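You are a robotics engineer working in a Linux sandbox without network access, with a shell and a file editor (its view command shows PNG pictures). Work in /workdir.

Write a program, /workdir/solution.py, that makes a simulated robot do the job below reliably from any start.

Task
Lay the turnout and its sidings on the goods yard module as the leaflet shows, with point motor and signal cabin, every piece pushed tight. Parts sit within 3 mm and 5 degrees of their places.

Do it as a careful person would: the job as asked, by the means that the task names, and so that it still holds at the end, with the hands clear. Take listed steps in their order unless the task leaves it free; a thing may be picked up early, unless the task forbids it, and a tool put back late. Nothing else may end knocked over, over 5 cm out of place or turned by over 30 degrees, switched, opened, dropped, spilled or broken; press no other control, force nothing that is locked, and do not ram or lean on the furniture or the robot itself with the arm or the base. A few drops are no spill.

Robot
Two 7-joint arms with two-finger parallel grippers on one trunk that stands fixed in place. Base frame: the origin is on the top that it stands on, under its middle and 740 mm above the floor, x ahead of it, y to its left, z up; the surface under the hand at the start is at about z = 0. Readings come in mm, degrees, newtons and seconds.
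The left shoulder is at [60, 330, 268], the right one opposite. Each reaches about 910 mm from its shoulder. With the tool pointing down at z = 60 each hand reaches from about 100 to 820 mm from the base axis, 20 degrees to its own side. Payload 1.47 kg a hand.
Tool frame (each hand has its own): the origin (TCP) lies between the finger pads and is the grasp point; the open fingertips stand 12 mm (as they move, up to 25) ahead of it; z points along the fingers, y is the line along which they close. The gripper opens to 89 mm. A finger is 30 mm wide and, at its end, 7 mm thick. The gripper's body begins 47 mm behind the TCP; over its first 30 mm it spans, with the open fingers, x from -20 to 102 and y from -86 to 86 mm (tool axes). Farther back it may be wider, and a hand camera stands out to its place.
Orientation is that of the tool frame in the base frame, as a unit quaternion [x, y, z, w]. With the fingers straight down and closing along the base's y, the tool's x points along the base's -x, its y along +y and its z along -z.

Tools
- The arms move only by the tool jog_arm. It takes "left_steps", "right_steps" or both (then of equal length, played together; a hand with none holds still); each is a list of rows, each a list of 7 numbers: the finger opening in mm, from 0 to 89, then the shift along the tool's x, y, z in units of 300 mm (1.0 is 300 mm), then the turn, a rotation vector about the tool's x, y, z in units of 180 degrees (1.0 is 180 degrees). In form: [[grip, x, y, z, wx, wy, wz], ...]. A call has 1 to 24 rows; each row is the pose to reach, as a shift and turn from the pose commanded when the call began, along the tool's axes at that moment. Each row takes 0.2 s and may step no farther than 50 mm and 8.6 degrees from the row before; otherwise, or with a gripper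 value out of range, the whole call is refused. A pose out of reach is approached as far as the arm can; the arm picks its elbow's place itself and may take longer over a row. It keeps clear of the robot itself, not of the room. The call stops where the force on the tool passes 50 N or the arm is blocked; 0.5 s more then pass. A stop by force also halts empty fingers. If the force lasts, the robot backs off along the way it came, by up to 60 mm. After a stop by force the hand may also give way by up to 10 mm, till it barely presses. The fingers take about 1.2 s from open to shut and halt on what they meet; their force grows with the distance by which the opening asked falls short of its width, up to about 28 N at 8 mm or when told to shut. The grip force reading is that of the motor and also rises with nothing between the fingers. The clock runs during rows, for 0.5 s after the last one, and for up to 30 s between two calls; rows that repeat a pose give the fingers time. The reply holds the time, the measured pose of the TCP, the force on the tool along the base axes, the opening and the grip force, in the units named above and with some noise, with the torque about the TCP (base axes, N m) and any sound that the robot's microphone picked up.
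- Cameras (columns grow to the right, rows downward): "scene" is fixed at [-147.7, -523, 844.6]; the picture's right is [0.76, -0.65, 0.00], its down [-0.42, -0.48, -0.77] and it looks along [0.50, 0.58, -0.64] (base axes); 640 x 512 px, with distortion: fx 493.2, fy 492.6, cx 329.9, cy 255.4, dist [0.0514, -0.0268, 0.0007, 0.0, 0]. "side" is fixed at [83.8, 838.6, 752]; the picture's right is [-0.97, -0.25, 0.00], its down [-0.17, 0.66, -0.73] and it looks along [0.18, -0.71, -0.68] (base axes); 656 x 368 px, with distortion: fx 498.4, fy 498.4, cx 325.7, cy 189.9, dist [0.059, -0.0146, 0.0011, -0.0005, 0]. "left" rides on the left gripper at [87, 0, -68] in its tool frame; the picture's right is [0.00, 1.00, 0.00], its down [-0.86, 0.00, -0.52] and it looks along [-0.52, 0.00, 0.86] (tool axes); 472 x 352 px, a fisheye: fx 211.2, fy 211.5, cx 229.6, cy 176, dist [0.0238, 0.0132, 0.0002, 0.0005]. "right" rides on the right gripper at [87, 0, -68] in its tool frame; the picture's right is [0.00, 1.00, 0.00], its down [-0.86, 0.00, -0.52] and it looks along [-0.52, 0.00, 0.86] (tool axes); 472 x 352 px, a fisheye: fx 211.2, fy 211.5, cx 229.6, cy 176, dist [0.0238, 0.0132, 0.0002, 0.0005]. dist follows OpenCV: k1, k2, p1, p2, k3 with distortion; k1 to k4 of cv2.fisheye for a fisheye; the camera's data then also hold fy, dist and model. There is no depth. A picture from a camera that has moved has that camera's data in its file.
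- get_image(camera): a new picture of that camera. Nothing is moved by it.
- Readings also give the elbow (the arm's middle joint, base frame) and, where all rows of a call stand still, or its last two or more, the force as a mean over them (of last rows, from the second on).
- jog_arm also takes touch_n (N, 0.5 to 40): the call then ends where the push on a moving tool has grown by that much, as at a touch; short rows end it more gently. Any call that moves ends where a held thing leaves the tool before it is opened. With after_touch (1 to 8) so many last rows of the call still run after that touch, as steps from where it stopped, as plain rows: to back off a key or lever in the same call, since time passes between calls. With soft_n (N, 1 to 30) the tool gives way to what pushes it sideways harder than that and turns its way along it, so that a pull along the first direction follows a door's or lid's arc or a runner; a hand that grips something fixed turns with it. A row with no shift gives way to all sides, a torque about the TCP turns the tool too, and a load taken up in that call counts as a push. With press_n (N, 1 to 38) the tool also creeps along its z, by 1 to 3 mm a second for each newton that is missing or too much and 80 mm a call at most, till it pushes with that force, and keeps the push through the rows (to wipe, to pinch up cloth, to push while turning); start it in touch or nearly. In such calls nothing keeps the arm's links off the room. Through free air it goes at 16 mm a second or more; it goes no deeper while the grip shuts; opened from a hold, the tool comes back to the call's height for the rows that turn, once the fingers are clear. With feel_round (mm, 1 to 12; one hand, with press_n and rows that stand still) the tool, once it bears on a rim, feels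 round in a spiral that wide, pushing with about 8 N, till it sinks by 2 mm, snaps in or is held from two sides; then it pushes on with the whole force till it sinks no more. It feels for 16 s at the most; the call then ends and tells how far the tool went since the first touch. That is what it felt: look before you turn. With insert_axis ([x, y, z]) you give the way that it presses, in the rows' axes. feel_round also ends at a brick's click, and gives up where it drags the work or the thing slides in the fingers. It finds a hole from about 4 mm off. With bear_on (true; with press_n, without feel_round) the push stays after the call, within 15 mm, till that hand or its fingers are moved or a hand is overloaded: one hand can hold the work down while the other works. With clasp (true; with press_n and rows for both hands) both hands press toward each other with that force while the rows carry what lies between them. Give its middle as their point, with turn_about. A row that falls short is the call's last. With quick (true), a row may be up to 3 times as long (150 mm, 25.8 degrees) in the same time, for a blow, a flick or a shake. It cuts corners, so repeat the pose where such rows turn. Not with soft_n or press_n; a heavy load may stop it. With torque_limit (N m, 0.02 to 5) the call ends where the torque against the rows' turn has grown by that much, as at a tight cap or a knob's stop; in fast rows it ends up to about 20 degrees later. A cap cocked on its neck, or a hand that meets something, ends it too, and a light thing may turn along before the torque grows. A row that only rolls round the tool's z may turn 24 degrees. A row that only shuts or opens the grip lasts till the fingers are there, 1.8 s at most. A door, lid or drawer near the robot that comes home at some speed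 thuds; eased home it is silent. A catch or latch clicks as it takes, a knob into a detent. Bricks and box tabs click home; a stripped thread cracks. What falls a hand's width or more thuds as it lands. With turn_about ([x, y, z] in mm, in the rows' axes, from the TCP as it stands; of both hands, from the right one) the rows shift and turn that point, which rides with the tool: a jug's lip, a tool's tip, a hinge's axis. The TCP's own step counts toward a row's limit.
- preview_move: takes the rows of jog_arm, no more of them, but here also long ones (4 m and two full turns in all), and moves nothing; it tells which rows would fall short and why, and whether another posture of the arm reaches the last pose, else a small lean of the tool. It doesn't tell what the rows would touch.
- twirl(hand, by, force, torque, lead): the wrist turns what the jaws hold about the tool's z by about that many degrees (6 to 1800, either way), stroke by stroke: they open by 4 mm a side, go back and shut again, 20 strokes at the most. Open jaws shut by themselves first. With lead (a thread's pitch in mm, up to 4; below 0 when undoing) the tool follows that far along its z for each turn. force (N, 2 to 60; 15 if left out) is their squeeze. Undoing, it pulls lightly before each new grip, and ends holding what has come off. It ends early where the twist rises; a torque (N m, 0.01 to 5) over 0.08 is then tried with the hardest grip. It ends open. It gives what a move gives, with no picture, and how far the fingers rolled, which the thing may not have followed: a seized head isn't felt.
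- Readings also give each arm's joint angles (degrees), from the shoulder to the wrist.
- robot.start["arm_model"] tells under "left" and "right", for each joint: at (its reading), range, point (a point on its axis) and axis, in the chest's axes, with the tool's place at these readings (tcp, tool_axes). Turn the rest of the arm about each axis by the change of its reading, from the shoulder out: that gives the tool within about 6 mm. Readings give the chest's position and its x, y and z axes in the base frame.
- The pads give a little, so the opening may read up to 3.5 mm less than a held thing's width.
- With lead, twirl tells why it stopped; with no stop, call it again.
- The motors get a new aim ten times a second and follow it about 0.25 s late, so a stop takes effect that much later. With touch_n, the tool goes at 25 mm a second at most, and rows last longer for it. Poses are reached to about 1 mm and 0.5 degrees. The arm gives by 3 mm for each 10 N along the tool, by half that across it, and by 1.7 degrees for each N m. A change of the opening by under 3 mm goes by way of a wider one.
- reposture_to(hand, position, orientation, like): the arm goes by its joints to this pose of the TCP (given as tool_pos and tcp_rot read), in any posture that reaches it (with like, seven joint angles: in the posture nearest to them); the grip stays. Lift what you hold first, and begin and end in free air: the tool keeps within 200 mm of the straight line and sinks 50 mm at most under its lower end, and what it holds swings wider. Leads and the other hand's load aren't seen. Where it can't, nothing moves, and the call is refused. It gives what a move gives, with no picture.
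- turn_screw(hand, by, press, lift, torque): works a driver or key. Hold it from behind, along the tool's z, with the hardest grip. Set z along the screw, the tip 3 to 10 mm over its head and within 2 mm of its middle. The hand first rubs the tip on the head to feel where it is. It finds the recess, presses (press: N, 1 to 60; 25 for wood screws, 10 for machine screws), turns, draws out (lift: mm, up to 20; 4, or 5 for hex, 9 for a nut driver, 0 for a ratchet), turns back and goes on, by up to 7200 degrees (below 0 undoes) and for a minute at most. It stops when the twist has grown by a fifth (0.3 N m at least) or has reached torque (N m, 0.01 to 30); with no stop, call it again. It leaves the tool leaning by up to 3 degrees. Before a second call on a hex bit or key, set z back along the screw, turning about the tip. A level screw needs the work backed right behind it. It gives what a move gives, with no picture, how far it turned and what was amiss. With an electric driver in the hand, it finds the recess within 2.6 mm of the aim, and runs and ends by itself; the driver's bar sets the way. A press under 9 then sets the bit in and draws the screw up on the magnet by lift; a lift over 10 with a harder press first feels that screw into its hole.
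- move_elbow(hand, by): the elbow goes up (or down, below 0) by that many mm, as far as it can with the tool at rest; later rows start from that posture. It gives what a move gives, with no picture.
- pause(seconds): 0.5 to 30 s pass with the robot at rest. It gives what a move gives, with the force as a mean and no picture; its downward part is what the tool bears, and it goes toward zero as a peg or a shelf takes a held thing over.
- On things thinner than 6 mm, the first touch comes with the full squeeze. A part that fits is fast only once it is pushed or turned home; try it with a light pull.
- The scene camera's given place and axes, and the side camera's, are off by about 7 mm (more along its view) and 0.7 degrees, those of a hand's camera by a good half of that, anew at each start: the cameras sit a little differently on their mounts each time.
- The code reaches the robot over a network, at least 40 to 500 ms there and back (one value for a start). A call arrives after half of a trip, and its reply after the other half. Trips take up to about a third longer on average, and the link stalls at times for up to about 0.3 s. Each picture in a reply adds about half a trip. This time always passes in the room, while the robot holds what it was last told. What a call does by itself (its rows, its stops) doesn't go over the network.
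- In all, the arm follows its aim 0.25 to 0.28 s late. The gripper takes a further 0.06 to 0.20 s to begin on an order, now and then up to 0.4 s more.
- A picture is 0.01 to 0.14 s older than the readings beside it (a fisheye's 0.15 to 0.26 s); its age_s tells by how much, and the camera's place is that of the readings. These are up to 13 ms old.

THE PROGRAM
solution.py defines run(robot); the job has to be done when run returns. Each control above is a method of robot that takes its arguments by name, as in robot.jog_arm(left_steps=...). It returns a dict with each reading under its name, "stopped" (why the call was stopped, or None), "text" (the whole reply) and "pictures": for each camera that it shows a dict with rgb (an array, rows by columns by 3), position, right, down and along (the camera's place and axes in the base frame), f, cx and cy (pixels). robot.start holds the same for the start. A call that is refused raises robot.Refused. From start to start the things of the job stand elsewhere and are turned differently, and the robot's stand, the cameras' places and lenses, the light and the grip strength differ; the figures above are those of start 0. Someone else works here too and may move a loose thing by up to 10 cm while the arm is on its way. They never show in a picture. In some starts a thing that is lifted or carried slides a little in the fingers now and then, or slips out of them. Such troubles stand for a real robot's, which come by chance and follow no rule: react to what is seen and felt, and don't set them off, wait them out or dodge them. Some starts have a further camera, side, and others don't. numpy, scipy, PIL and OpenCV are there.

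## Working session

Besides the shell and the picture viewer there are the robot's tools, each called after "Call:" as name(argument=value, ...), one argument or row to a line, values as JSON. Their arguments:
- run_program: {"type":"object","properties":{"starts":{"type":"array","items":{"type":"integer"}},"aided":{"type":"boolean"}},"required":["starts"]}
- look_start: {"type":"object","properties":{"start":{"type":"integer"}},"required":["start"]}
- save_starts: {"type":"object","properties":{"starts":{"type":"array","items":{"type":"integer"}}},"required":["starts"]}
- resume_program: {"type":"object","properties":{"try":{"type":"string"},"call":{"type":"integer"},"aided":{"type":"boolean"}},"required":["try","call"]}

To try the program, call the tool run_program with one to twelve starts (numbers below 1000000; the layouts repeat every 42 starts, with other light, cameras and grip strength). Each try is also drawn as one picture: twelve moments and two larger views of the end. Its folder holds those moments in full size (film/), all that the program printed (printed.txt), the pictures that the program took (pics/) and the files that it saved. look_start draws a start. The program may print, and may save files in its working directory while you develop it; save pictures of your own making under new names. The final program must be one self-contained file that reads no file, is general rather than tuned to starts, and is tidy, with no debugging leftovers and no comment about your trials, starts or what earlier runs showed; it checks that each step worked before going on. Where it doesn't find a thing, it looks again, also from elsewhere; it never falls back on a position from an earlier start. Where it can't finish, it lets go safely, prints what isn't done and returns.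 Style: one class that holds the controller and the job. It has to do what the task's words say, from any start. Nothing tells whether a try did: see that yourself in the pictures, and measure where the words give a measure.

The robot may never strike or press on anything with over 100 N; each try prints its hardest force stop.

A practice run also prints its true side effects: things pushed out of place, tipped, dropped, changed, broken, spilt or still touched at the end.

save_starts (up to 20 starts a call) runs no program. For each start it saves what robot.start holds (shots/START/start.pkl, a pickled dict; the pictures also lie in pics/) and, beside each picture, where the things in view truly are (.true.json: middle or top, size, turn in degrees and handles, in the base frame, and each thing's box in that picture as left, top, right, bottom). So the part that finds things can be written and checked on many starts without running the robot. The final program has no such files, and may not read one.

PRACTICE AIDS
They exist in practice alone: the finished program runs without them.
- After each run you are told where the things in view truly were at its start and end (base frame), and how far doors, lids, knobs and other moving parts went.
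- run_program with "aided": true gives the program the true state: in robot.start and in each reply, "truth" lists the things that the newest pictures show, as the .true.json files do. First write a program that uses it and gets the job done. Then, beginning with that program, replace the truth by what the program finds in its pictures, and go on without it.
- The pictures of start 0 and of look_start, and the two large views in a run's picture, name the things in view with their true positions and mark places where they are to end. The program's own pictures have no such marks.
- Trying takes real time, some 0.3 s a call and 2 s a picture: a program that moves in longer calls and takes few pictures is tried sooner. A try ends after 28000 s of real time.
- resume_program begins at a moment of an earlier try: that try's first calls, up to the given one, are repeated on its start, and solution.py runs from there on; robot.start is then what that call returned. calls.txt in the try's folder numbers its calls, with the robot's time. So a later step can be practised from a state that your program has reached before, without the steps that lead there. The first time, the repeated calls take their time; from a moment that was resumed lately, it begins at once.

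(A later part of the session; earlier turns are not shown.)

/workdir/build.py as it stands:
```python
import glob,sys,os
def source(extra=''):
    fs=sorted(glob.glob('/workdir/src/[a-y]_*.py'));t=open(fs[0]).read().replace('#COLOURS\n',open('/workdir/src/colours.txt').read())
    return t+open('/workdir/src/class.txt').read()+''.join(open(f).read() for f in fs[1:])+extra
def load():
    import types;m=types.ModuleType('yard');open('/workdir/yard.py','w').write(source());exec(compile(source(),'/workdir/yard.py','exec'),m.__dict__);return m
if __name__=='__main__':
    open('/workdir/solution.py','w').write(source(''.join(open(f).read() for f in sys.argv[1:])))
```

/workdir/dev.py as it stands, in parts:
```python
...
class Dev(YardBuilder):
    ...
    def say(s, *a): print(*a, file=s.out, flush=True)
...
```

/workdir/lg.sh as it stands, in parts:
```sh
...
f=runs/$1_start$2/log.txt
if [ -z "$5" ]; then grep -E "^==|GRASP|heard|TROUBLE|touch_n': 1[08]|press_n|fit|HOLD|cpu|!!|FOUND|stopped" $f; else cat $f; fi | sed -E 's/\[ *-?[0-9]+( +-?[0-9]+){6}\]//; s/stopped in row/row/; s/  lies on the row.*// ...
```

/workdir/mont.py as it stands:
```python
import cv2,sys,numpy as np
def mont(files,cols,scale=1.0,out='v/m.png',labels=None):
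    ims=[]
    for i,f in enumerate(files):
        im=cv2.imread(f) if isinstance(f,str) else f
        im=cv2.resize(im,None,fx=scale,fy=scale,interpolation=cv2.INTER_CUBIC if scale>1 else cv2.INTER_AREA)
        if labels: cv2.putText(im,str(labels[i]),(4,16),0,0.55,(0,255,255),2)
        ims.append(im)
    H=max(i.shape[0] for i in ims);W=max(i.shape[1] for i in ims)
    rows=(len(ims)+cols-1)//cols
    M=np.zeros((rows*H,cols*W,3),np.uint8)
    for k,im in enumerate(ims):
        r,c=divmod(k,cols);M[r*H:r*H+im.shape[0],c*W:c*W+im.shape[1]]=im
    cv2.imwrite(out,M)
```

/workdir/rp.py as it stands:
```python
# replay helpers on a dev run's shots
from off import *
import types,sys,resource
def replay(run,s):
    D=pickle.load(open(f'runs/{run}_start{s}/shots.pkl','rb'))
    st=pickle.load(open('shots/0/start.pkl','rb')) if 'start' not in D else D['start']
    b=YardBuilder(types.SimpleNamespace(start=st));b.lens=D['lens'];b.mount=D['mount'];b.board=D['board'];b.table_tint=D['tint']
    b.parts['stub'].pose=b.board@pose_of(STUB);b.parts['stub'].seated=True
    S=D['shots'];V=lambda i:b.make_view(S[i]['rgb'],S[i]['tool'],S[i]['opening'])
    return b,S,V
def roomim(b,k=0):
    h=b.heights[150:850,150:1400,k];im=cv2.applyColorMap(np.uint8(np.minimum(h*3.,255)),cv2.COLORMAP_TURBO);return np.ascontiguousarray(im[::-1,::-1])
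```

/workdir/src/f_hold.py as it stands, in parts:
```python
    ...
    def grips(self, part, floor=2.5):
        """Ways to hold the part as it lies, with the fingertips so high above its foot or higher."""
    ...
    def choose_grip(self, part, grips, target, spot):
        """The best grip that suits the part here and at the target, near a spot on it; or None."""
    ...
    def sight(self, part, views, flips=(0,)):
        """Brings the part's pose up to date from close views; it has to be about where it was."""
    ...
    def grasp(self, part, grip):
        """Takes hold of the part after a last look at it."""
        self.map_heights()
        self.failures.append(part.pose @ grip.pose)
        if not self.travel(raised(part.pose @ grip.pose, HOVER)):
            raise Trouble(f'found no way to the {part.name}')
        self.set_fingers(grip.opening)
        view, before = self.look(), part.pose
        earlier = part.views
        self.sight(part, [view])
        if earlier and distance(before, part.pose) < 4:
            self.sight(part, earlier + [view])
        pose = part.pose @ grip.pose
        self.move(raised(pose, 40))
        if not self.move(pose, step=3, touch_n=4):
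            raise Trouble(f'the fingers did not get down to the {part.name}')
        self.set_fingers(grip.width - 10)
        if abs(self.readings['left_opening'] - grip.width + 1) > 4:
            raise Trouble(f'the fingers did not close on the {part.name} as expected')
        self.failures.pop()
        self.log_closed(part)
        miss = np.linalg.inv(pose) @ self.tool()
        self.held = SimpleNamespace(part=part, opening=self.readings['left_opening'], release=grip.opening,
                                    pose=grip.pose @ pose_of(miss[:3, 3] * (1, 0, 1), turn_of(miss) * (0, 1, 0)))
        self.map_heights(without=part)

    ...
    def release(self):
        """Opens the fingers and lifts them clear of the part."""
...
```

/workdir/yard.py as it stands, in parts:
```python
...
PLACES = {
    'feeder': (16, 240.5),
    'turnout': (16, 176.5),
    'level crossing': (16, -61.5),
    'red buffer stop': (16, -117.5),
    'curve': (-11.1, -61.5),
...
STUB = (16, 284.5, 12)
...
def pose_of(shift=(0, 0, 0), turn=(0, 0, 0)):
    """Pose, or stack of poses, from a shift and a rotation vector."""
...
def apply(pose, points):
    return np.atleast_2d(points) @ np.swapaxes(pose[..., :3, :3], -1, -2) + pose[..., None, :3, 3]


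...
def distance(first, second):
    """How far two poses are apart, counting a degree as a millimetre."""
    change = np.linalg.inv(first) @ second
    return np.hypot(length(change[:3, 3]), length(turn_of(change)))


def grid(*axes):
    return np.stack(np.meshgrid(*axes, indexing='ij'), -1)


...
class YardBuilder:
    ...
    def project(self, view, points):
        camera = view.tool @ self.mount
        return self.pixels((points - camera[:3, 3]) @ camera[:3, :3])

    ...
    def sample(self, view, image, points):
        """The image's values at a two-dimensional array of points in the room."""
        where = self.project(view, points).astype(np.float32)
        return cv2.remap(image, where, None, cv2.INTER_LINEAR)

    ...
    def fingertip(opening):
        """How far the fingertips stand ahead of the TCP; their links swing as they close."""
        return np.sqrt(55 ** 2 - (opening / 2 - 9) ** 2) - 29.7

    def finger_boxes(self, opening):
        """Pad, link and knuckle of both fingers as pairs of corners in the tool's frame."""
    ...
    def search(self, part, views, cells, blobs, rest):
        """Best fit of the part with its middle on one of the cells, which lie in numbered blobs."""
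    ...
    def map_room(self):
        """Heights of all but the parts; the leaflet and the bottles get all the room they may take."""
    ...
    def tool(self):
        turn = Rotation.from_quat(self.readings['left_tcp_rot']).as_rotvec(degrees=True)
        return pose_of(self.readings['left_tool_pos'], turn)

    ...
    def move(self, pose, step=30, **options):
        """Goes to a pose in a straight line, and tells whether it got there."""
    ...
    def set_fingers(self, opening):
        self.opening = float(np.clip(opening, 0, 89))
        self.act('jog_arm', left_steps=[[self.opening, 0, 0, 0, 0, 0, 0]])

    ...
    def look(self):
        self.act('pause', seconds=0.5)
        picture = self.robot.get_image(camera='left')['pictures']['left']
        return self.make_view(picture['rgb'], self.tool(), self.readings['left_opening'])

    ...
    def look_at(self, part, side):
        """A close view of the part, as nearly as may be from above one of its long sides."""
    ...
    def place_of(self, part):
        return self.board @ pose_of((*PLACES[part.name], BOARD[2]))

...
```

View /workdir/v/m.png

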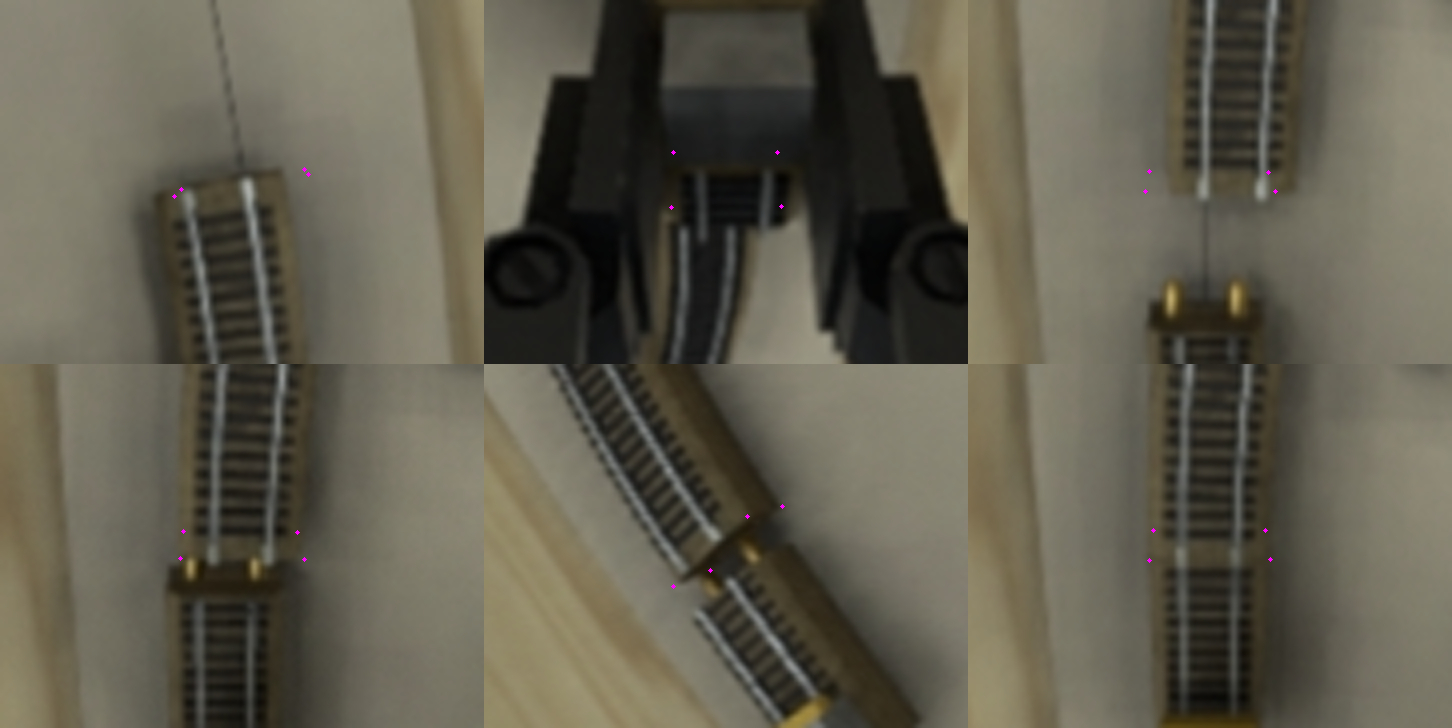

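```bash
cd /workdir; for f in runs/01[567]*/log.txt; do echo $f $(grep -E "^==|heard|TROUBLE" $f | sed -E "s/^== (...).*/|\1/; s/^TROUBLE.*/T/; s/^ +(...) .*heard: ([a-z, ]+).*/\2/" | tr '\n' ' '); done; grep -B3 -A2 "pop" runs/01[67]*/log.txt | sed -E 's/\[ *-?[0-9]+( +-?[0-9]+){6}\]//; s/runs.//; s/.log.txt//; s/ +/ /g' | cut -c1-150 | head -50
```

```text
runs/015_start3/log.txt |fee snap |tur snap T |tur pop T |tur T |tur T |tur T |tur T |tur T
runs/016_start3/log.txt |fee snap |tur snap |lev snap |red snap |cur snap |con snap |poi snap |sig snap
runs/016_start5/log.txt |fee snap |tur snap |lev snap |red snap |cur T |cur T |cur T
runs/016_start7/log.txt |fee snap |tur snap |lev snap |red snap |cur T |cur T |cur snap pop T
runs/016_start8/log.txt |fee snap |tur snap |lev snap |red snap |cur snap |con snap |poi T |poi snap |sig snap
runs/017_start0/log.txt |fee snap |tur snap |lev snap |red snap |cur T |cur snap pop |con snap |poi snap |sig snap
runs/017_start1/log.txt |fee snap |tur T |tur T |tur snap |lev snap |red snap |cur snap |con snap |poi snap |sig snap
runs/017_start10/log.txt |fee T |fee T |fee T
runs/017_start11/log.txt |fee snap |tur snap |lev T |lev T |lev T
runs/017_start15/log.txt |fee snap |tur T |tur snap |lev snap |red
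runs/017_start2/log.txt |fee snap |tur T
runs/017_start22/log.txt |fee snap |tur snap |lev snap |red snap |cur T |cur snap |con snap |poi T |poi thud
runs/017_start23/log.txt |fee T |fee T |fee T
runs/017_start27/log.txt |fee snap |tur T |tur T |tur snap |lev snap |red snap |cur snap pop |con T |con snap |poi snap |sig snap
runs/017_start4/log.txt |fee snap |tur snap |lev snap |red snap |cur snap pop |con snap |poi T |poi snap |sig snap
runs/017_start6/log.txt |fee snap |tur snap |lev snap |red snap |cur snap |con snap |poi snap |sig snap
runs/017_start9/log.txt |fee snap |tur snap |lev T |lev T |lev snap |red T |red T |red T
016_start7- jog 571 {'touch_n': 10} [411.4, -42.5, 40.0] [ -3.4 -18.1 0.2] F [1.0, -2.5, -0.3] o 21.9 ["stopped in row 13 lies on the row's line, as f
016_start7- jog 572 {'touch_n': 10} [415.6, -46.6, 39.6] [ 0.2 1.2 -0.2] F [-2.1, 1.9, 6.4] o 21.9 
016_start7- jog 577 {'touch_n': 10} [416.9, -35.8, 39.6] [ -2.3 -10.7 -0.2] F [-0.2, -0.3, 0.9] o 21.9 ['heard: snap', "stopped in row 21 lies on the 
016_start7: jog 578 [417.0, -35.9, 38.6] [ 0.1 -0.1 -1. ] F [-0.1, -0.6, -0.6] o 33.2 ['heard: pop']
016_start7- jog 580 [418.6, -36.7, 97.9] [ 1.7 -0.9 -1.7] F [-0.1, -0.4, -0.9] o 33.2 
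016_start7- fit cur [63] q2.39 s9767 d [ 1.6 -0.5 0. ] [0. 0. 0.4] off [ 4.2 0.2 -0. ] -0.0
--
017_start0- jog 592 {'touch_n': 10} [417.2, 26.3, 40.5] [0.1 1.2 0.3] F [-0.8, 3.4, 6.4] o 22.0 
017_start0- jog 597 {'touch_n': 10} [417.6, 35.9, 40.3] [ -3.3 -11.8 0.1] F [-1.0, -0.2, -0.5] o 22.0 ['heard: snap', "stopped in row 18 lies on the r
017_start0- jog 599 [418.0, 35.6, 39.2] [ 0.4 -0.3 -1.1] F [-1.9, 1.9, 1.1] o 28.8 
017_start0: jog 601 [417.5, 34.6, 100.2] [-0.1 -1.3 -0.1] F [0.1, -0.4, 0.1] o 29.2 ['heard: pop']
017_start0- fit cur [57] q2.58 s10880 d [ 2.7 -0.4 0. ] [ 0. 0. -0.8] off [ 3. -0.7 -0. ] -0.1
017_start0-== concrete buffer stop
--
017_start27- jog 709 {'touch_n': 10} [416.7, 136.7, 41.0] [ -3.9 -19.5 0.7] F [0.4, -0.7, 0.2] o 21.9 ["stopped in row 10 lies on the row's line, as f
017_start27- jog 710 {'touch_n': 10} [418.7, 134.2, 40.4] [0.4 0.9 0.1] F [0.0, 0.9, 0.8] o 21.9 
017_start27- jog 716 {'touch_n': 10} [419.8, 143.3, 40.1] [ -2.3 -12.6 -0.2] F [0.1, -0.6, 1.4] o 21.9 ['heard: snap', "stopped in row 17 lies on the 
017_start27: jog 717 [420.2, 143.3, 39.9] [ 0.4 0. -0.2] F [-0.6, 0.1, -0.3] o 29.4 ['heard: pop']
017_start27- jog 720 [419.4, 143.6, 100.8] [-0.4 0.3 0.7] F [-0.1, -0.5, -0.6] o 29.4 
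017_start27- fit cur [67] q2.65 s12478 d [ 2.3 -0.8 0. ] [0. 0. 0.1] off [ 3.5 -2. 0. ] 0.5
--
017_start4- jog 499 {'touch_n': 10} [415.6, 134.4, 39.3] [-1.3 0.7 0.3] F [-0.4, 0.2, 0.0] o 22.1 
017_start4- jog 504 {'touch_n': 10} [418.5, 144.1, 39.4] [ -2.1 -12.3 0.4] F [1.2, -1.0, 0.5] o 22.1 ['heard: snap', "stopped in row 18 lies on the ro
017_start4- jog 506 [418.0, 144.2, 38.0] [-0.5 0.1 -1.4] F [-2.3, 1.0, 0.3] o 28.9 
017_start4: jog 508 [419.5, 144.3, 98.7] [ 1. 0.2 -0.7] F [0.5, -0.7, -0.1] o 29.2 ['heard: pop']
017_start4- fit cur [47] q2.64 s11268 d [ 2.7 -0. 0. ] [0. 0. 0.2] off [ 2.6 -0.6 0. ] 0.5
017_start4-== concrete buffer stop
```

```bash
cd /workdir; tail -2 runs/017_start4/calls.txt; cat > x1.py <<'E'

def run(robot):
    b = Dev(robot); D = pickle.load(open('/workdir/runs/017_start4/shots.pkl', 'rb'))
    b.mount, b.board, b.table_tint = D['mount'], D['board'], D['tint']
    for n in PLACES: b.parts[n].pose = b.place_of(b.parts[n])
    b.parts['stub'].pose = b.board @ pose_of(STUB); b.map_room(); b.set_fingers(89)
    P = b.parts
    def hold(n):
        p = P[n]; b.say('==', n); b.sight(p, [b.look_at(p, -1)])
        g = b.choose_grip(p, [g for g in b.grips(p) if g.bend == 0 and g.width < 25 and g.contact > 20], p.pose, np.array([0, -24, 0])); b.grasp(p, g); return p
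    def go(x, y, **k): b.say('go', x, y); b.move(pose_of((x, y, 0)) @ b.aim, step=0.5, **k)
    try:
        p = hold('red buffer stop'); go(0, 10, touch_n=10); go(0, 10, touch_n=18); go(-2, 0); b.release(); b.sight(p, [b.look()])
        p = hold('concrete buffer stop'); go(0, 10, touch_n=10); go(0, 10, touch_n=18)
        go(0, -2); go(0, 10, touch_n=10); go(0, -3); go(0, 10, touch_n=10); go(0, -5); go(0, 12, touch_n=10)
        go(-3, 0); b.release(); b.sight(p, [b.look()])
        p = hold('concrete buffer stop'); go(-3, 0); go(-3, 0); go(0, 10, touch_n=10);b.release(); b.sight(p, [b.look()])
        p = hold('concrete buffer stop'); b.move(b.place_of(p) @ b.held.pose, step=0.5); go(0, 10, touch_n=10); b.release(); b.sight(p, [b.look()])
        p = hold('red buffer stop'); go(0, 10, touch_n=10); b.release(); b.sight(p, [b.look()])
    finally: pickle.dump(dict(shots=b.shots, lens=D['lens'], mount=b.mount, board=b.board, tint=b.table_tint), open('shots.pkl', 'wb'))
E
python - <<'E'
import re
f='/workdir/src/f_hold.py';t=open(f).read()
t=t.replace("""        if not self.move(pose, step=3, touch_n=4):
""","""        self.move(pose, step=3, touch_n=4)
        if distance(self.tool(), pose) > 3:
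""");open(f,'w').write(t)
E
python build.py dev.py x1.py
```

```text
350 832.1 s jog_arm
351 833.7 s jog_arm
```

Call:
resume_program(
  try="017_start4",
  call=351,
)

```text
start 4: the program crashed; ended at 836 s after 0 calls; force stops 0; side effects: none; picture: runs/018_start4/film.png
truly, at the start (base frame, mm): feeder track section middle [209.0, 432.0, 10.0], turned 22.0 degrees; turnout section middle [326.0, 415.0, 9.0], turned 5.0 degrees; level crossing section middle [253.0, 255.0, 9.0], turned -22.0 degrees; red buffer stop middle [249.0, 140.0, 13.0], turned -27.0 degrees; curved track section middle [335.0, 171.0, 9.0], turned 6.0 degrees; concrete buffer stop middle [124.0, 158.0, 14.0], turned 27.0 degrees; point motor middle [222.0, 348.0, 9.0], turned 110.0 degrees; signal cabin middle [127.0, 458.0, 23.0], turned -17.0 degrees; grey cleaning caddy middle [187.0, 715.0, 12.0], turned -90.0 degrees; pier footing middle [365.0, -112.0, 11.0], turned -91.0 degrees; stone abutment middle [250.0, -114.0, 31.0], turned 94.0 degrees; goods yard leaflet middle [629.0, 202.0, 133.0], turned -93.0 degrees; pier footing middle [365.0, -174.0, 11.0], turned -91.0 degrees; girder span middle [297.0, -165.0, 8.0], turned -92.0 degrees; swab tube middle [437.0, 691.0, 43.0], turned -90.0 degrees; rail cleaner bottle middle [437.0, 752.0, 48.0], turned -90.0 degrees
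truly, at the end (base frame, mm): feeder track section middle [456.0, 479.0, 22.0], turned 0.0 degrees; turnout section middle [443.0, 328.0, 21.0], turned 0.0 degrees; level crossing section middle [457.0, 181.0, 21.0], turned 0.0 degrees; red buffer stop middle [458.0, 130.0, 25.0], turned 0.0 degrees; curved track section middle [422.0, 139.0, 21.0], turned 0.0 degrees; concrete buffer stop middle [414.0, 46.0, 26.0], turned 0.0 degrees; point motor middle [483.0, 428.0, 21.0], turned -90.0 degrees; signal cabin middle [408.0, 473.0, 35.0], turned -90.0 degrees; oil bottle middle [437.0, 636.0, 36.0], turned -90.0 degrees; swab tube middle [437.0, 691.0, 43.0], turned -90.0 degrees; rail cleaner bottle middle [437.0, 752.0, 48.0], turned -90.0 degrees; goods yard leaflet middle [629.0, 202.0, 133.0], turned -93.0 degrees; grey cleaning caddy middle [187.0, 715.0, 12.0], turned -90.0 degrees; track deck middle [242.0, -357.0, 8.0], turned -90.0 degrees; girder span middle [297.0, -293.0, 8.0], turned -92.0 degrees
Traceback (most recent call last):
  File "solution.py", line 1095, in run
    b = Dev(robot); D = pickle.load(open('/workdir/runs/017_start4/shots.pkl', 'rb'))
  File "solution.py", line 1056, in __init__
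    super().__init__(robot)
    ~~~~~~~~~~~~~~~~^^^^^^^
  File "solution.py", line 154, in __init__
    self.lens = robot.start['pictures']['left']
                ~~~~~~~~~~~~~~~~~~~~~~~^^^^^^^^
KeyError: 'left'
```

```bash
cd /workdir; ls shots | tr '\n' ' '; python - <<'E'
f='/workdir/x1.py';t=open(f).read()
t=t.replace("    b = Dev(robot); D","    b = resumed(robot, 4); D")
t="""
def resumed(robot, s):
    now = robot.start; robot.start = pickle.load(open(f'/workdir/shots/{s}/start.pkl', 'rb'))
    b = Dev(robot); b.readings = now; b.aim = b.tool(); return b
"""+t
open(f,'w').write(t)
E
python build.py dev.py x1.py
```

```text
0 1 10 11 12 13 14 15 16 17 18 19 2 20 21 22 23 24 25 26 27 28 29 3 4 5 6 7 8 9 
```

Call:
resume_program(
  try="017_start4",
  call=351,
)

```text
start 4: the program ran to its end; ended at 1009 s after 100 calls; force stops 0; side effects: none; picture: runs/019_start4/film.png
truly, at the start (base frame, mm): feeder track section middle [209.0, 432.0, 10.0], turned 22.0 degrees; turnout section middle [326.0, 415.0, 9.0], turned 5.0 degrees; level crossing section middle [253.0, 255.0, 9.0], turned -22.0 degrees; red buffer stop middle [249.0, 140.0, 13.0], turned -27.0 degrees; curved track section middle [335.0, 171.0, 9.0], turned 6.0 degrees; concrete buffer stop middle [124.0, 158.0, 14.0], turned 27.0 degrees; point motor middle [222.0, 348.0, 9.0], turned 110.0 degrees; signal cabin middle [127.0, 458.0, 23.0], turned -17.0 degrees; grey cleaning caddy middle [187.0, 715.0, 12.0], turned -90.0 degrees; pier footing middle [365.0, -112.0, 11.0], turned -91.0 degrees; stone abutment middle [250.0, -114.0, 31.0], turned 94.0 degrees; goods yard leaflet middle [629.0, 202.0, 133.0], turned -93.0 degrees; pier footing middle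 [365.0, -174.0, 11.0], turned -91.0 degrees; girder span middle [297.0, -165.0, 8.0], turned -92.0 degrees; swab tube middle [437.0, 691.0, 43.0], turned -90.0 degrees; rail cleaner bottle middle [437.0, 752.0, 48.0], turned -90.0 degrees
truly, at the end (base frame, mm): feeder track section middle [456.0, 479.0, 22.0], turned 0.0 degrees; turnout section middle [442.0, 328.0, 21.0], turned 0.0 degrees; level crossing section middle [456.0, 181.0, 21.0], turned 0.0 degrees; red buffer stop middle [456.0, 130.0, 25.0], turned 0.0 degrees; curved track section middle [420.0, 139.0, 21.0], turned 0.0 degrees; concrete buffer stop middle [412.0, 46.0, 26.0], turned 0.0 degrees; point motor middle [483.0, 428.0, 21.0], turned -90.0 degrees; signal cabin middle [408.0, 473.0, 35.0], turned -90.0 degrees; goods yard leaflet middle [629.0, 202.0, 133.0], turned -93.0 degrees; pier footing middle [365.0, -112.0, 11.0], turned -91.0 degrees; stone abutment middle [250.0, -114.0, 31.0], turned 94.0 degrees; pier footing middle [365.0, -174.0, 11.0], turned -91.0 degrees; girder span middle [297.0, -165.0, 8.0], turned -92.0 degrees; pier footing middle [365.0, -236.0, 11.0], turned -93.0 degrees; track deck middle [242.0, -357.0, 8.0], turned -90.0 degrees; pier cap middle [365.0, -299.0, 9.0], turned -87.0 degrees
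```

```bash
cd /workdir; cat runs/019_start4/log.txt | grep -vE "^   rep|touch_n': 4|GRASP" | sed -E 's/\[ *-?[0-9]+( +-?[0-9]+){6}\]//; s/stopped in row/row/; s/  lies on the row.*//; s/ +/ /g; s/touch_n/t/' | awk '/^go/{printf "%s ",$0; getline; print; next} /==|fit|heard/' | cut -c1-140
```

```text
== red buffer stop
 fit red [0] q2.41 s4854 d [2. 0.4 0. ] [0. 0. 1.] off [2. 0.4 0. ] 1.0
 fit red [1] q2.29 s3679 d [-0.1 1. 0. ] [ 0. 0. -0.4] off [1.9 1.3 0. ] 0.5
 fit red [0, 1] q2.36 s8462 d [ 0. -0.7 0. ] [ 0. 0. -0.1] off [1.9 0.6 0. ] 0.4
 fit red [2] q1.13 s2611 d [ 0.6 -0.4 0. ] [0. 0. 0.] off [2.5 0.1 0. ] 0.5
go 0 10  jog 867 {'t': 10} [457.8, 124.3, 39.4] [-0.2 -9.5 -0.4] F [-0.2, -0.7, -0.1] o 22.3 ["row 15
go 0 10  jog 872 {'t': 18} [458.3, 124.7, 41.3] [ 0.5 -9.6 1.9] F [-1.2, -15.8, -0.1] o 22.3 
go -2 0  jog 873 [456.4, 124.7, 41.1] [ 0.1 0. -0.2] F [-0.1, -16.7, 0.3] o 22.3 
 fit red [3] q2.37 s4080 d [-2.1 -0.1 0. ] [0. 0. 0.2] off [-1.5 1.2 0. ] -0.0
== concrete buffer stop
 fit con [4] q2.34 s4925 d [-1.9 -0.1 0. ] [0. 0. 1.1] off [-1.9 -0.1 0. ] 1.1
 fit con [5] q1.85 s3033 d [0.1 0.7 0. ] [ 0. 0. -0.8] off [-1.8 0.6 0. ] 0.2
 fit con [4, 5] q2.11 s7824 d [-0.1 -0.1 0. ] [0. 0. 0.5] off [-2. 0.5 0. ] 0.7
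 fit con [6] q1.30 s3032 d [1.5 0.3 0. ] [0. 0. 0.3] off [-0.5 0.8 0. ] 1.1
go 0 10  jog 896 {'t': 10} [409.9, 41.9, 39.4] [-0.2 -9.7 -0.4] F [0.5, -1.1, -0.6] o 22.0 ["row 14
go 0 10  jog 901 {'t': 18} [409.1, 42.4, 41.7] [-0.8 -9.5 2.3] F [-1.0, -16.3, -1.3] o 22.0 
go 0 -2  jog 902 [409.0, 42.4, 41.8] [-0.1 2. 0.1] F [-1.4, -13.1, -1.1] o 22.0 
go 0 10  jog 906 {'t': 10} [408.7, 43.8, 42.8] [-0.4 -6.6 1.1] F [1.3, -0.4, -0.5] o 22.0 ["row 18
go 0 -3  jog 908 [408.6, 40.1, 43.1] [-0.1 -0.7 0.3] F [-0.7, -0.2, -1.7] o 22.0 
go 0 10  jog 913 {'t': 10} [407.3, 44.2, 44.3] [-1.4 -6.6 1.5] F [-0.6, -1.7, -0.7] o 22.0 ["row 20
go 0 -5  jog 916 [408.3, 40.1, 43.9] [ 1. 0.9 -0.4] F [0.5, 0.1, 0.3] o 22.0 
go 0 12  jog 921 {'t': 10} [408.4, 44.1, 44.2] [ 1.1 -7.1 -0.1] F [-1.4, -0.4, -1.5] o 22.0 ["row 24
go -3 0  jog 923 [405.2, 44.4, 43.1] [-0.2 0.3 -1.1] F [-0.4, -2.2, 0.0] o 22.0 
 fit con [7] q1.99 s3189 d [ 0.8 -1.6 0. ] [0. 0. 0.9] off [-6. 1.2 0. ] 0.0
== concrete buffer stop
 fit con [8] q2.27 s4743 d [ 0.3 -1. 0. ] [0. 0. 0.5] off [-5.7 0.1 0. ] 0.6
 fit con [9] q1.89 s3128 d [-0. 0.9 0. ] [ 0. 0. -0.7] off [-5.7 1. 0. ] -0.1
 fit con [8, 9] q2.11 s7772 d [ 0. -0.2 0. ] [0. 0. 0.4] off [-5.7 0.9 0. ] 0.3
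 fit con [10] q1.38 s3161 d [0.1 0.2 0. ] [0. 0. 0.4] off [-5.6 1.1 0. ] 0.6
go -3 0  jog 946 [404.5, 41.2, 39.6] [ 1.1 -0.7 -0.2] F [-0.1, -1.5, 0.5] o 22.0 
go -3 0  jog 948 [399.9, 41.9, 40.0] [-0.5 -0. 0.2] F [0.5, -0.8, -1.8] o 22.0 
go 0 10  jog 951 {'t': 10} [400.1, 41.8, 40.5] [ -0.3 -10.1 0.7] F [-0.1, -0.9, -0.9] o 22.0 ["row 16
 fit con [11] q2.01 s3312 d [0.5 0.2 0. ] [0. 0. 0.2] off [-11.4 1.7 -0. ] -0.6
== concrete buffer stop
 fit con [12] q2.45 s5115 d [-0.6 -1.1 0. ] [0. 0. 0.8] off [-12.1 0.6 -0. ] 0.2
 fit con [13] q2.05 s3365 d [0.6 1.1 0. ] [ 0. 0. -0.6] off [-11.5 1.7 0. ] -0.4
 fit con [12, 13] q2.23 s8228 d [-0.3 -0.2 0. ] [0. 0. 0.7] off [-11.8 1.5 0. ] 0.4
 fit con [14] q1.56 s3747 d [ 0.8 -0.4 0. ] [ 0. 0. -0.4] off [-11. 1. 0.] -0.0
go 0 10  jog 980 {'t': 10} [410.8, 43.1, 39.5] [-1.3 -8.8 0.1] F [-0.1, -1.4, 0.7] o 21.9 ["row 15
 fit con [15] q1.81 s3022 d [ 0.8 -0.3 0. ] [ 0. 0. -0.1] off [-0.5 0.8 0. ] -0.3
== red buffer stop
 fit red [16] q2.35 s4748 d [ 0.8 -0.8 0. ] [0. 0. 0.5] off [-0.7 0.4 0. ] 0.5
 fit red [17] q2.36 s3779 d [0.5 1. 0. ] [0. 0. 0.] off [-0.2 1.4 0. ] 0.5
 fit red [16, 17] q2.36 s8443 d [-0.2 -0.9 0. ] [0. 0. 0.4] off [-0.5 0.6 0. ] 0.9
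 fit red [18] q1.12 s2593 d [ 0.7 -0.7 0. ] [0. 0. 0.4] off [ 0.3 -0.2 0. ] 1.3
go 0 10  jog 1006 {'t': 10} [456.2, 124.7, 39.7] [ 0.6 -9.1 -0.1] F [0.3, 0.1, 0.3] o 22.0 ["row 14
 fit red [19] q2.27 s3634 d [-0.3 0.8 0. ] [ 0. 0. -0.1] off [-0.1 1.4 0. ] 0.3
```

```bash
cd /workdir; python - <<'E'
f='/workdir/x1.py';t=open(f).read()
a=t.index("        p = hold('red buffer stop'); go(0, 10, touch_n=10); go(0, 10, touch_n=18)");z=t.index("    finally")
t=t[:a]+"""        for n in ('red buffer stop', 'concrete buffer stop'):
            p = hold(n)
            for k in range(6): go(0, -1)
            b.release(); b.look_at(P['level crossing'], 0); b.look_at(P['feeder'], 0)
            p = hold(n); go(0, 12, touch_n=10); go(0, 10, touch_n=10)
            for k in range(3): go(0, -1)
            go(0, 12, touch_n=10); b.release()
"""+t[z:]
open(f,'w').write(t)
E
python build.py dev.py x1.py; cat > l2.sh <<'E'
cat $1/log.txt | grep -vE "^   rep|touch_n': 4|GRASP" | sed -E 's/\[ *-?[0-9]+( +-?[0-9]+){6}\]//; s/stopped in row/row/; s/  lies on the row.*//; s/ +/ /g; s/touch_n/t/' | awk '/^go/{printf "%s ",$0; getline; print; next} /==|heard|^#/' | cut -c1-140
E
```

```text
(no output)
```

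Call:
resume_program(
  try="017_start4",
  call=351,
)

```text
start 4: the program ran to its end; ended at 987 s after 94 calls; force stops 0; side effects: none; picture: runs/020_start4/film.png
truly, at the start (base frame, mm): feeder track section middle [209.0, 432.0, 10.0], turned 22.0 degrees; turnout section middle [326.0, 415.0, 9.0], turned 5.0 degrees; level crossing section middle [253.0, 255.0, 9.0], turned -22.0 degrees; red buffer stop middle [249.0, 140.0, 13.0], turned -27.0 degrees; curved track section middle [335.0, 171.0, 9.0], turned 6.0 degrees; concrete buffer stop middle [124.0, 158.0, 14.0], turned 27.0 degrees; point motor middle [222.0, 348.0, 9.0], turned 110.0 degrees; signal cabin middle [127.0, 458.0, 23.0], turned -17.0 degrees; grey cleaning caddy middle [187.0, 715.0, 12.0], turned -90.0 degrees; pier footing middle [365.0, -112.0, 11.0], turned -91.0 degrees; stone abutment middle [250.0, -114.0, 31.0], turned 94.0 degrees; goods yard leaflet middle [629.0, 202.0, 133.0], turned -93.0 degrees; pier footing middle [365.0, -174.0, 11.0], turned -91.0 degrees; girder span middle [297.0, -165.0, 8.0], turned -92.0 degrees; swab tube middle [437.0, 691.0, 43.0], turned -90.0 degrees; rail cleaner bottle middle [437.0, 752.0, 48.0], turned -90.0 degrees
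truly, at the end (base frame, mm): feeder track section middle [455.0, 479.0, 22.0], turned 0.0 degrees; turnout section middle [441.0, 328.0, 21.0], turned 0.0 degrees; level crossing section middle [455.0, 181.0, 21.0], turned 0.0 degrees; red buffer stop middle [454.0, 130.0, 25.0], turned 0.0 degrees; curved track section middle [419.0, 140.0, 21.0], turned 0.0 degrees; concrete buffer stop middle [410.0, 47.0, 26.0], turned 0.0 degrees; point motor middle [483.0, 428.0, 21.0], turned -90.0 degrees; signal cabin middle [408.0, 473.0, 35.0], turned -90.0 degrees; pier footing middle [365.0, -112.0, 11.0], turned -91.0 degrees; stone abutment middle [250.0, -114.0, 31.0], turned 94.0 degrees; pier footing middle [365.0, -174.0, 11.0], turned -91.0 degrees; girder span middle [297.0, -165.0, 8.0], turned -92.0 degrees; goods yard leaflet middle [629.0, 202.0, 133.0], turned -93.0 degrees; pier footing middle [365.0, -236.0, 11.0], turned -93.0 degrees; pier cap middle [365.0, -299.0, 9.0], turned -87.0 degrees; girder span middle [297.0, -293.0, 8.0], turned -92.0 degrees
```

```bash
cd /workdir; bash l2.sh runs/020_start4
```

```text
== red buffer stop
go 0 -1  jog 865 [457.8, 122.4, 39.6] [-0.1 -0.3 -0.2] F [0.3, -2.0, 0.1] o 21.8 
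go 0 -1  jog 866 [458.5, 122.4, 39.1] [ 0.6 0.7 -0.7] F [0.0, 0.5, 0.9] o 21.8 
go 0 -1  jog 867 [458.2, 121.1, 38.9] [ 0.3 0.4 -0.9] F [0.6, 0.7, -0.1] o 21.8 
go 0 -1  jog 868 [458.3, 119.2, 39.6] [ 0.4 -0.5 -0.2] F [0.6, 0.3, 0.1] o 21.8 
go 0 -1  jog 870 [459.1, 117.8, 38.7] [ 1.2 -0.9 -1.1] F [-1.1, 0.3, 0.8] o 21.8 
go 0 -1  jog 871 [458.3, 118.1, 38.7] [ 0.4 0.4 -1.1] F [1.0, -0.2, -0.8] o 21.8 
== red buffer stop
go 0 12  jog 902 {'t': 10} [455.4, 124.7, 40.5] [-0.6 -5.5 0.7] F [0.0, -1.5, 0.0] o 22.0 ["row 24
go 0 10  jog 906 {'t': 10} [455.5, 124.7, 40.7] [ 0.1 -10. 0.2] F [0.9, -2.9, 1.0] o 22.0 ["row 14
go 0 -1  jog 907 [455.8, 123.2, 40.2] [ 0.3 -0.5 -0.5] F [-0.1, -0.7, 0.5] o 22.0 
go 0 -1  jog 908 [455.9, 123.2, 40.1] [ 0.4 0.5 -0.6] F [0.5, 0.2, 0.3] o 22.0 
go 0 -1  jog 910 [456.0, 121.0, 40.0] [ 0.5 -0.7 -0.7] F [0.6, 0.7, -0.4] o 22.0 
go 0 12  jog 914 {'t': 10} [456.1, 124.5, 39.9] [ 0.6 -9.2 -0.8] F [-0.4, -1.8, 2.8] o 22.0 ["row 20
== concrete buffer stop
go 0 -1  jog 935 [408.9, 40.6, 39.2] [ 0.1 -0.1 -0.6] F [0.5, -0.4, 0.0] o 22.4 
go 0 -1  jog 936 [408.7, 39.2, 39.4] [-0.1 -0.5 -0.4] F [0.4, -0.1, -0.6] o 22.4 
go 0 -1  jog 937 [408.8, 39.2, 39.3] [ 0. 0.5 -0.5] F [1.2, 0.6, -0.2] o 22.4 
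go 0 -1  jog 938 [408.7, 36.8, 39.2] [-0.1 -0.9 -0.6] F [1.2, -1.3, 0.5] o 22.4 
go 0 -1  jog 939 [408.9, 36.9, 39.2] [ 0.1 0.2 -0.6] F [1.3, -0.5, -0.4] o 22.4 
go 0 -1  jog 940 [409.7, 36.5, 39.6] [ 0.9 0.8 -0.2] F [0.5, 0.4, 0.0] o 22.4 
== concrete buffer stop
go 0 12  jog 973 {'t': 10} [409.1, 41.1, 40.1] [-0.7 -7.5 0.3] F [-1.1, -0.8, 2.0] o 22.0 ["row 21
go 0 10  jog 976 {'t': 10} [409.6, 41.4, 40.4] [ 0.5 -9.7 0.3] F [0.6, -0.5, 1.6] o 22.0 ["row 13
go 0 -1  jog 977 [410.6, 41.1, 40.3] [ 1. 0.7 -0.1] F [-0.3, 0.5, -0.2] o 22.0 
go 0 -1  jog 978 [411.4, 39.5, 40.4] [1.8 0.1 0. ] F [1.5, 0.6, 3.0] o 22.0 
go 0 -1  jog 980 [409.9, 38.7, 40.3] [ 0.3 0.3 -0.1] F [2.0, 1.8, 1.8] o 22.0 
go 0 12  jog 984 {'t': 10} [410.1, 41.3, 40.3] [ 0.5 -9.1 -0.1] F [0.6, -1.9, 0.0] o 22.0 ["row 20
```

```bash
cd /workdir; cat > t6.py <<'E'
from rp import *
from mont import mont
b,S,V=replay('020',4);ims=[];print(len(S))
for i,pt in ((3,(4,-85,15)),(4,(16,230,15)),(11,(4,-85,15)),(12,(16,230,15))):
    v=V(i);u,w=b.project(v,apply(b.board,pt)[0]);ims.append(cv2.resize(cv2.getRectSubPix(S[i]['rgb'][...,::-1].copy(),(181,161),(float(u),float(w))),None,fx=2.2,fy=2.2,interpolation=cv2.INTER_CUBIC))
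mont(ims,4,1)
E
OMP_NUM_THREADS=1 python t6.py; grep -n "== \|fit" runs/020_start4/log.txt | cut -c1-100 | head -12
```

```text
16
2:== red buffer stop
4: fit red [0] q2.42 s4910 d [1.9 0.3 0. ] [0.  0.  1.1] off [1.9 0.3 0. ] 1.1
9: fit red [1] q2.21 s3541 d [0.1 1.2 0. ] [ 0.   0.  -1.1] off [1.9 1.5 0. ] 0.0
10: fit red [0, 1] q2.32 s8338 d [-0.1 -1.   0. ] [0.  0.  0.6] off [1.8 0.5 0. ] 0.6
15: fit red [2] q1.09 s2462 d [ 0.6 -0.3  0. ] [0.  0.  0.2] off [2.4 0.2 0. ] 0.8
32:== red buffer stop
34: fit red [5] q2.59 s5328 d [-2.3  0.   0. ] [0.  0.  0.1] off [-0.1 -5.1  0. ] 0.7
38: fit red [6] q2.62 s4235 d [0.4 0.3 0. ] [ 0.   0.  -0.6] off [ 0.3 -4.8  0. ] 0.1
39: fit red [5, 6] q2.63 s9520 d [-0.3 -0.3  0. ] [0.  0.  0.3] off [-0. -5.  0.] 0.4
44: fit red [7] q1.30 s2948 d [ 0.1 -0.7  0. ] [ 0.   0.  -0.6] off [ 0.1 -5.7  0. ] -0.1
59:== concrete buffer stop
61: fit con [8] q2.30 s4848 d [-3.5  0.1  0. ] [0.  0.  1.1] off [-3.5  0.1  0. ] 1.1
```

View /workdir/v/m.png

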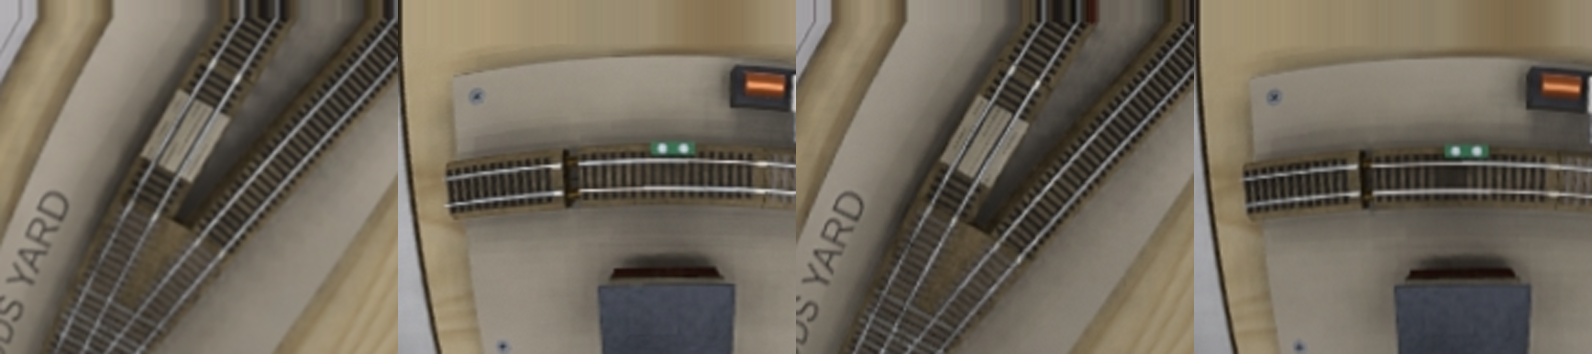

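```bash
cd /workdir; python - <<'E'
f='/workdir/x1.py';t=open(f).read()
a=t.index("        for n in ('red buffer stop', 'concrete buffer stop'):");z=t.index("    finally")
t=t[:a]+"""        p = hold('feeder'); go(0, 12, touch_n=10)
        for back in (3, 6, 9, 14):
            go(0, -back); b.snapped = False; go(0, back + 10, touch_n=10)
            if b.snapped: break
        b.release()
        p = hold('red buffer stop')
        for k in range(8): go(1.5, 0)
        go(-12, 0); go(0, 12, touch_n=10); b.release(); b.look_at(P['level crossing'], 0); b.look_at(P['feeder'], 0)
"""+t[z:]
open(f,'w').write(t)
E
python build.py dev.py x1.py
```

```text
(no output)
```

Call:
resume_program(
  try="017_start4",
  call=351,
)

```text
start 4: the program ran to its end; ended at 922 s after 48 calls; force stops 0; side effects: none; picture: runs/021_start4/film.png
truly, at the start (base frame, mm): feeder track section middle [209.0, 432.0, 10.0], turned 22.0 degrees; turnout section middle [326.0, 415.0, 9.0], turned 5.0 degrees; level crossing section middle [253.0, 255.0, 9.0], turned -22.0 degrees; red buffer stop middle [249.0, 140.0, 13.0], turned -27.0 degrees; curved track section middle [335.0, 171.0, 9.0], turned 6.0 degrees; concrete buffer stop middle [124.0, 158.0, 14.0], turned 27.0 degrees; point motor middle [222.0, 348.0, 9.0], turned 110.0 degrees; signal cabin middle [127.0, 458.0, 23.0], turned -17.0 degrees; grey cleaning caddy middle [187.0, 715.0, 12.0], turned -90.0 degrees; pier footing middle [365.0, -112.0, 11.0], turned -91.0 degrees; stone abutment middle [250.0, -114.0, 31.0], turned 94.0 degrees; goods yard leaflet middle [629.0, 202.0, 133.0], turned -93.0 degrees; pier footing middle [365.0, -174.0, 11.0], turned -91.0 degrees; girder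 span middle [297.0, -165.0, 8.0], turned -92.0 degrees; swab tube middle [437.0, 691.0, 43.0], turned -90.0 degrees; rail cleaner bottle middle [437.0, 752.0, 48.0], turned -90.0 degrees
truly, at the end (base frame, mm): feeder track section middle [456.0, 479.0, 22.0], turned 0.0 degrees; turnout section middle [441.0, 328.0, 21.0], turned 0.0 degrees; level crossing section middle [455.0, 181.0, 21.0], turned 1.0 degrees; red buffer stop middle [456.0, 130.0, 25.0], turned 1.0 degrees; curved track section middle [418.0, 140.0, 21.0], turned 0.0 degrees; concrete buffer stop middle [409.0, 47.0, 26.0], turned 0.0 degrees; point motor middle [483.0, 428.0, 21.0], turned -90.0 degrees; signal cabin middle [408.0, 473.0, 35.0], turned -90.0 degrees; oil bottle middle [437.0, 636.0, 36.0], turned -90.0 degrees; swab tube middle [437.0, 691.0, 43.0], turned -90.0 degrees; rail cleaner bottle middle [437.0, 752.0, 48.0], turned -90.0 degrees; grey cleaning caddy middle [187.0, 715.0, 12.0], turned -90.0 degrees; goods yard leaflet middle [629.0, 202.0, 133.0], turned -93.0 degrees; track deck middle [242.0, -357.0, 8.0], turned -90.0 degrees; girder span middle [297.0, -293.0, 8.0], turned -92.0 degrees
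```

```bash
cd /workdir; bash l2.sh runs/021_start4
```

```text
== feeder
 jog 861 [455.8, 486.1, 43.1] [-0.2 -1. 0.3] F [0.5, -1.3, 0.4] o 22.1 ['heard: snap']
go 0 12  jog 866 {'t': 10} [455.8, 486.2, 43.0] [ -0.2 -12.9 0.2] F [1.4, -1.0, 0.2] o 22.1 ["row 13
go 0 -3  jog 868 [455.5, 483.3, 43.2] [-0.3 0.1 0.2] F [1.3, 1.8, 0.8] o 22.1 ['heard: pop']
go 0 13  jog 872 {'t': 10} [455.9, 486.4, 42.8] [ 0.1 -9.8 -0.2] F [0.1, -1.3, 0.6] o 22.1 ['heard: snap', "row 19
== red buffer stop
 jog 892 [457.5, 122.5, 40.5] [ 0.8 -1.3 0.7] F [-0.7, -0.3, 1.1] o 22.1 ['heard: pop']
go 1.5 0  jog 896 [458.4, 122.4, 40.0] [ 0.2 -1.4 0.2] F [-0.3, 0.2, -0.7] o 22.1 
go 1.5 0  jog 897 [459.5, 123.0, 39.9] [-0.2 -0.8 0.1] F [-1.6, -0.9, -0.7] o 22.1 
go 1.5 0  jog 898 [460.5, 123.3, 39.6] [-0.7 -0.5 -0.2] F [-1.6, -0.7, 0.2] o 22.1 
go 1.5 0  jog 899 [462.2, 123.3, 40.2] [-0.5 -0.5 0.4] F [0.1, -0.4, 0.2] o 22.1 ['heard: pop']
go 1.5 0  jog 901 [463.2, 124.8, 39.7] [-1. 1. -0.1] F [-0.1, -0.7, -0.4] o 22.1 
go 1.5 0  jog 902 [464.7, 124.3, 39.2] [-1. 0.5 -0.6] F [-0.7, -1.1, 0.9] o 22.1 
go 1.5 0  jog 903 [466.2, 124.7, 40.1] [-1. 0.9 0.3] F [0.3, -0.7, -0.5] o 22.1 
go 1.5 0  jog 904 [468.3, 123.5, 40.6] [-0.4 -0.3 0.8] F [-0.2, 0.0, 1.0] o 22.1 
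go -12 0  jog 910 [457.5, 123.5, 39.6] [ 0.8 -0.3 -0.2] F [0.6, -1.4, -0.3] o 22.1 
go 0 12  jog 914 {'t': 10} [456.1, 124.9, 39.8] [ -0.6 -10.9 0. ] F [0.5, -2.2, 1.1] o 22.1 ["row 16
```

```bash
cd /workdir; grep -B7 "heard: pop" runs/021_start4/log.txt | sed -E 's/\[ *-?[0-9]+( +-?[0-9]+){6}\]//; s/ +/ /g' | cut -c1-150 | sed -n '10,17p'; grep -h "heard" runs/*/calls.txt | head -3;  grep -h -o "heard[^]]*" runs/*/*.txt | cut -c1-40 | sort | uniq -c | sort -rn | head; python - <<'E'
import re,glob,numpy as np
# tool drift in calls that only close or open the fingers, and offsets at the snap
C=[];O=[]
for f in glob.glob('/workdir/runs/01[67]*/log.txt'):
    L=[l for l in open(f) if l.startswith('   jog')]
    R=[(np.array(eval(re.search(r'\[[^\]]*\]',l).group())),float(re.search(r' o ([\d.]+)',l).group(1)),l) for l in L]
    for a,b in zip(R,R[1:]):
        if np.abs(a[0]-b[0]).max()<4 and a[0][2]<50:
            if b[1]<a[1]-3: C.append(b[0]-a[0])
            if b[1]>a[1]+3 and 'snap' in a[2]: O.append(b[0]-a[0])
for X in (C,O): X=np.array(X);print(len(X),X.mean(0).round(2),X.std(0).round(2),abs(X).max(0).round(1))
E
```

```text
GRASP red(456.2 130.9 0.8) yaw 91 lean 0 w22.0 o33.0 c28 cost1.6 [ 0. -26. 9.]
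 rep 883 [456.0, 123.8, 99.9] 7.0 F [0.2, 0.7, 0.4] o 33.1 
 jog 884 [456.0, 123.8, 99.8] [-0.3 0.2 0. ] F [-0.3, -1.0, -0.8] o 33.1 
 fit red [4] q2.23 s3598 d [0.7 0.6 0. ] [ 0. 0. -0.3] off [0.9 0.9 0. ] 0.4
 fit red [3, 4] q2.32 s8334 d [-0.3 -0.4 0. ] [0. 0. 0.8] off [0.6 0.6 0. ] 1.2
 jog 887 [454.7, 124.5, 79.6] [-2. 0.7 -0.2] F [1.0, -0.6, -0.5] o 33.1 
 jog 890 {'touch_n': 4} [457.5, 123.7, 41.5] [ 0.8 -0.1 1.7] F [0.7, 0.5, 2.6] o 32.8 
 jog 892 [457.5, 122.5, 40.5] [ 0.8 -1.3 0.7] F [-0.7, -0.3, 1.1] o 22.1 ['heard: pop']
     23 heard: snap', "stopped in row 18  lies o
     19 heard: snap', "stopped in row 19  lies o
     11 heard: snap', "stopped in row 17  lies o
      8 heard: pop'
      6 heard: snap', "stopped in row 15  lies o
      5 heard: snap', "stopped in row 20  lies o
      5 heard: snap', "stopped in row 16  lies o
      5 heard: snap', "stopped in row 14  lies o
      4 heard: snap', 'stopped in row 19 (left h
      4 heard: snap', "stopped in row 21  lies o
164 [ 0.02 -0.01  0.1 ] [0.21 0.15 0.22] [1.2 0.7 1.4]
73 [ 0.13  0.04 -0.2 ] [0.52 0.25 0.63] [2.8 1.1 2.3]
```

```bash
cd /workdir; cat > t6.py <<'E'
from rp import *
from mont import mont
b,S,V=replay('017',27);ims=[]
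idx=[i for i,s in enumerate(S) if 25<s['opening']<45 and not s['held']]
for i in (idx[1],idx[-1]):
    s=S[i];v=V(i);o=s['opening'];tip=b.fingertip(o)
    ys=np.arange(-50,50,0.14);zs=np.arange(tip+8,tip-62,-0.14)
    G=grid([15.],ys,zs)[0].transpose(1,0,2);im=b.sample(v,s['rgb'][...,::-1].copy(),apply(v.tool,G))
    im=np.uint8(255*(im/255.)**0.55)
    P=lambda y,z:(int((y+50)/0.14),int((tip+8-z)/0.14))
    for lo,hi in b.finger_boxes(o): cv2.rectangle(im,P(lo[1],lo[2]),P(hi[1],hi[2]),(255,0,255),1)
    ims.append(im);print(o)
mont(ims,2,1)
E
OMP_NUM_THREADS=1 python t6.py
```

```text
33.0
42.5
```

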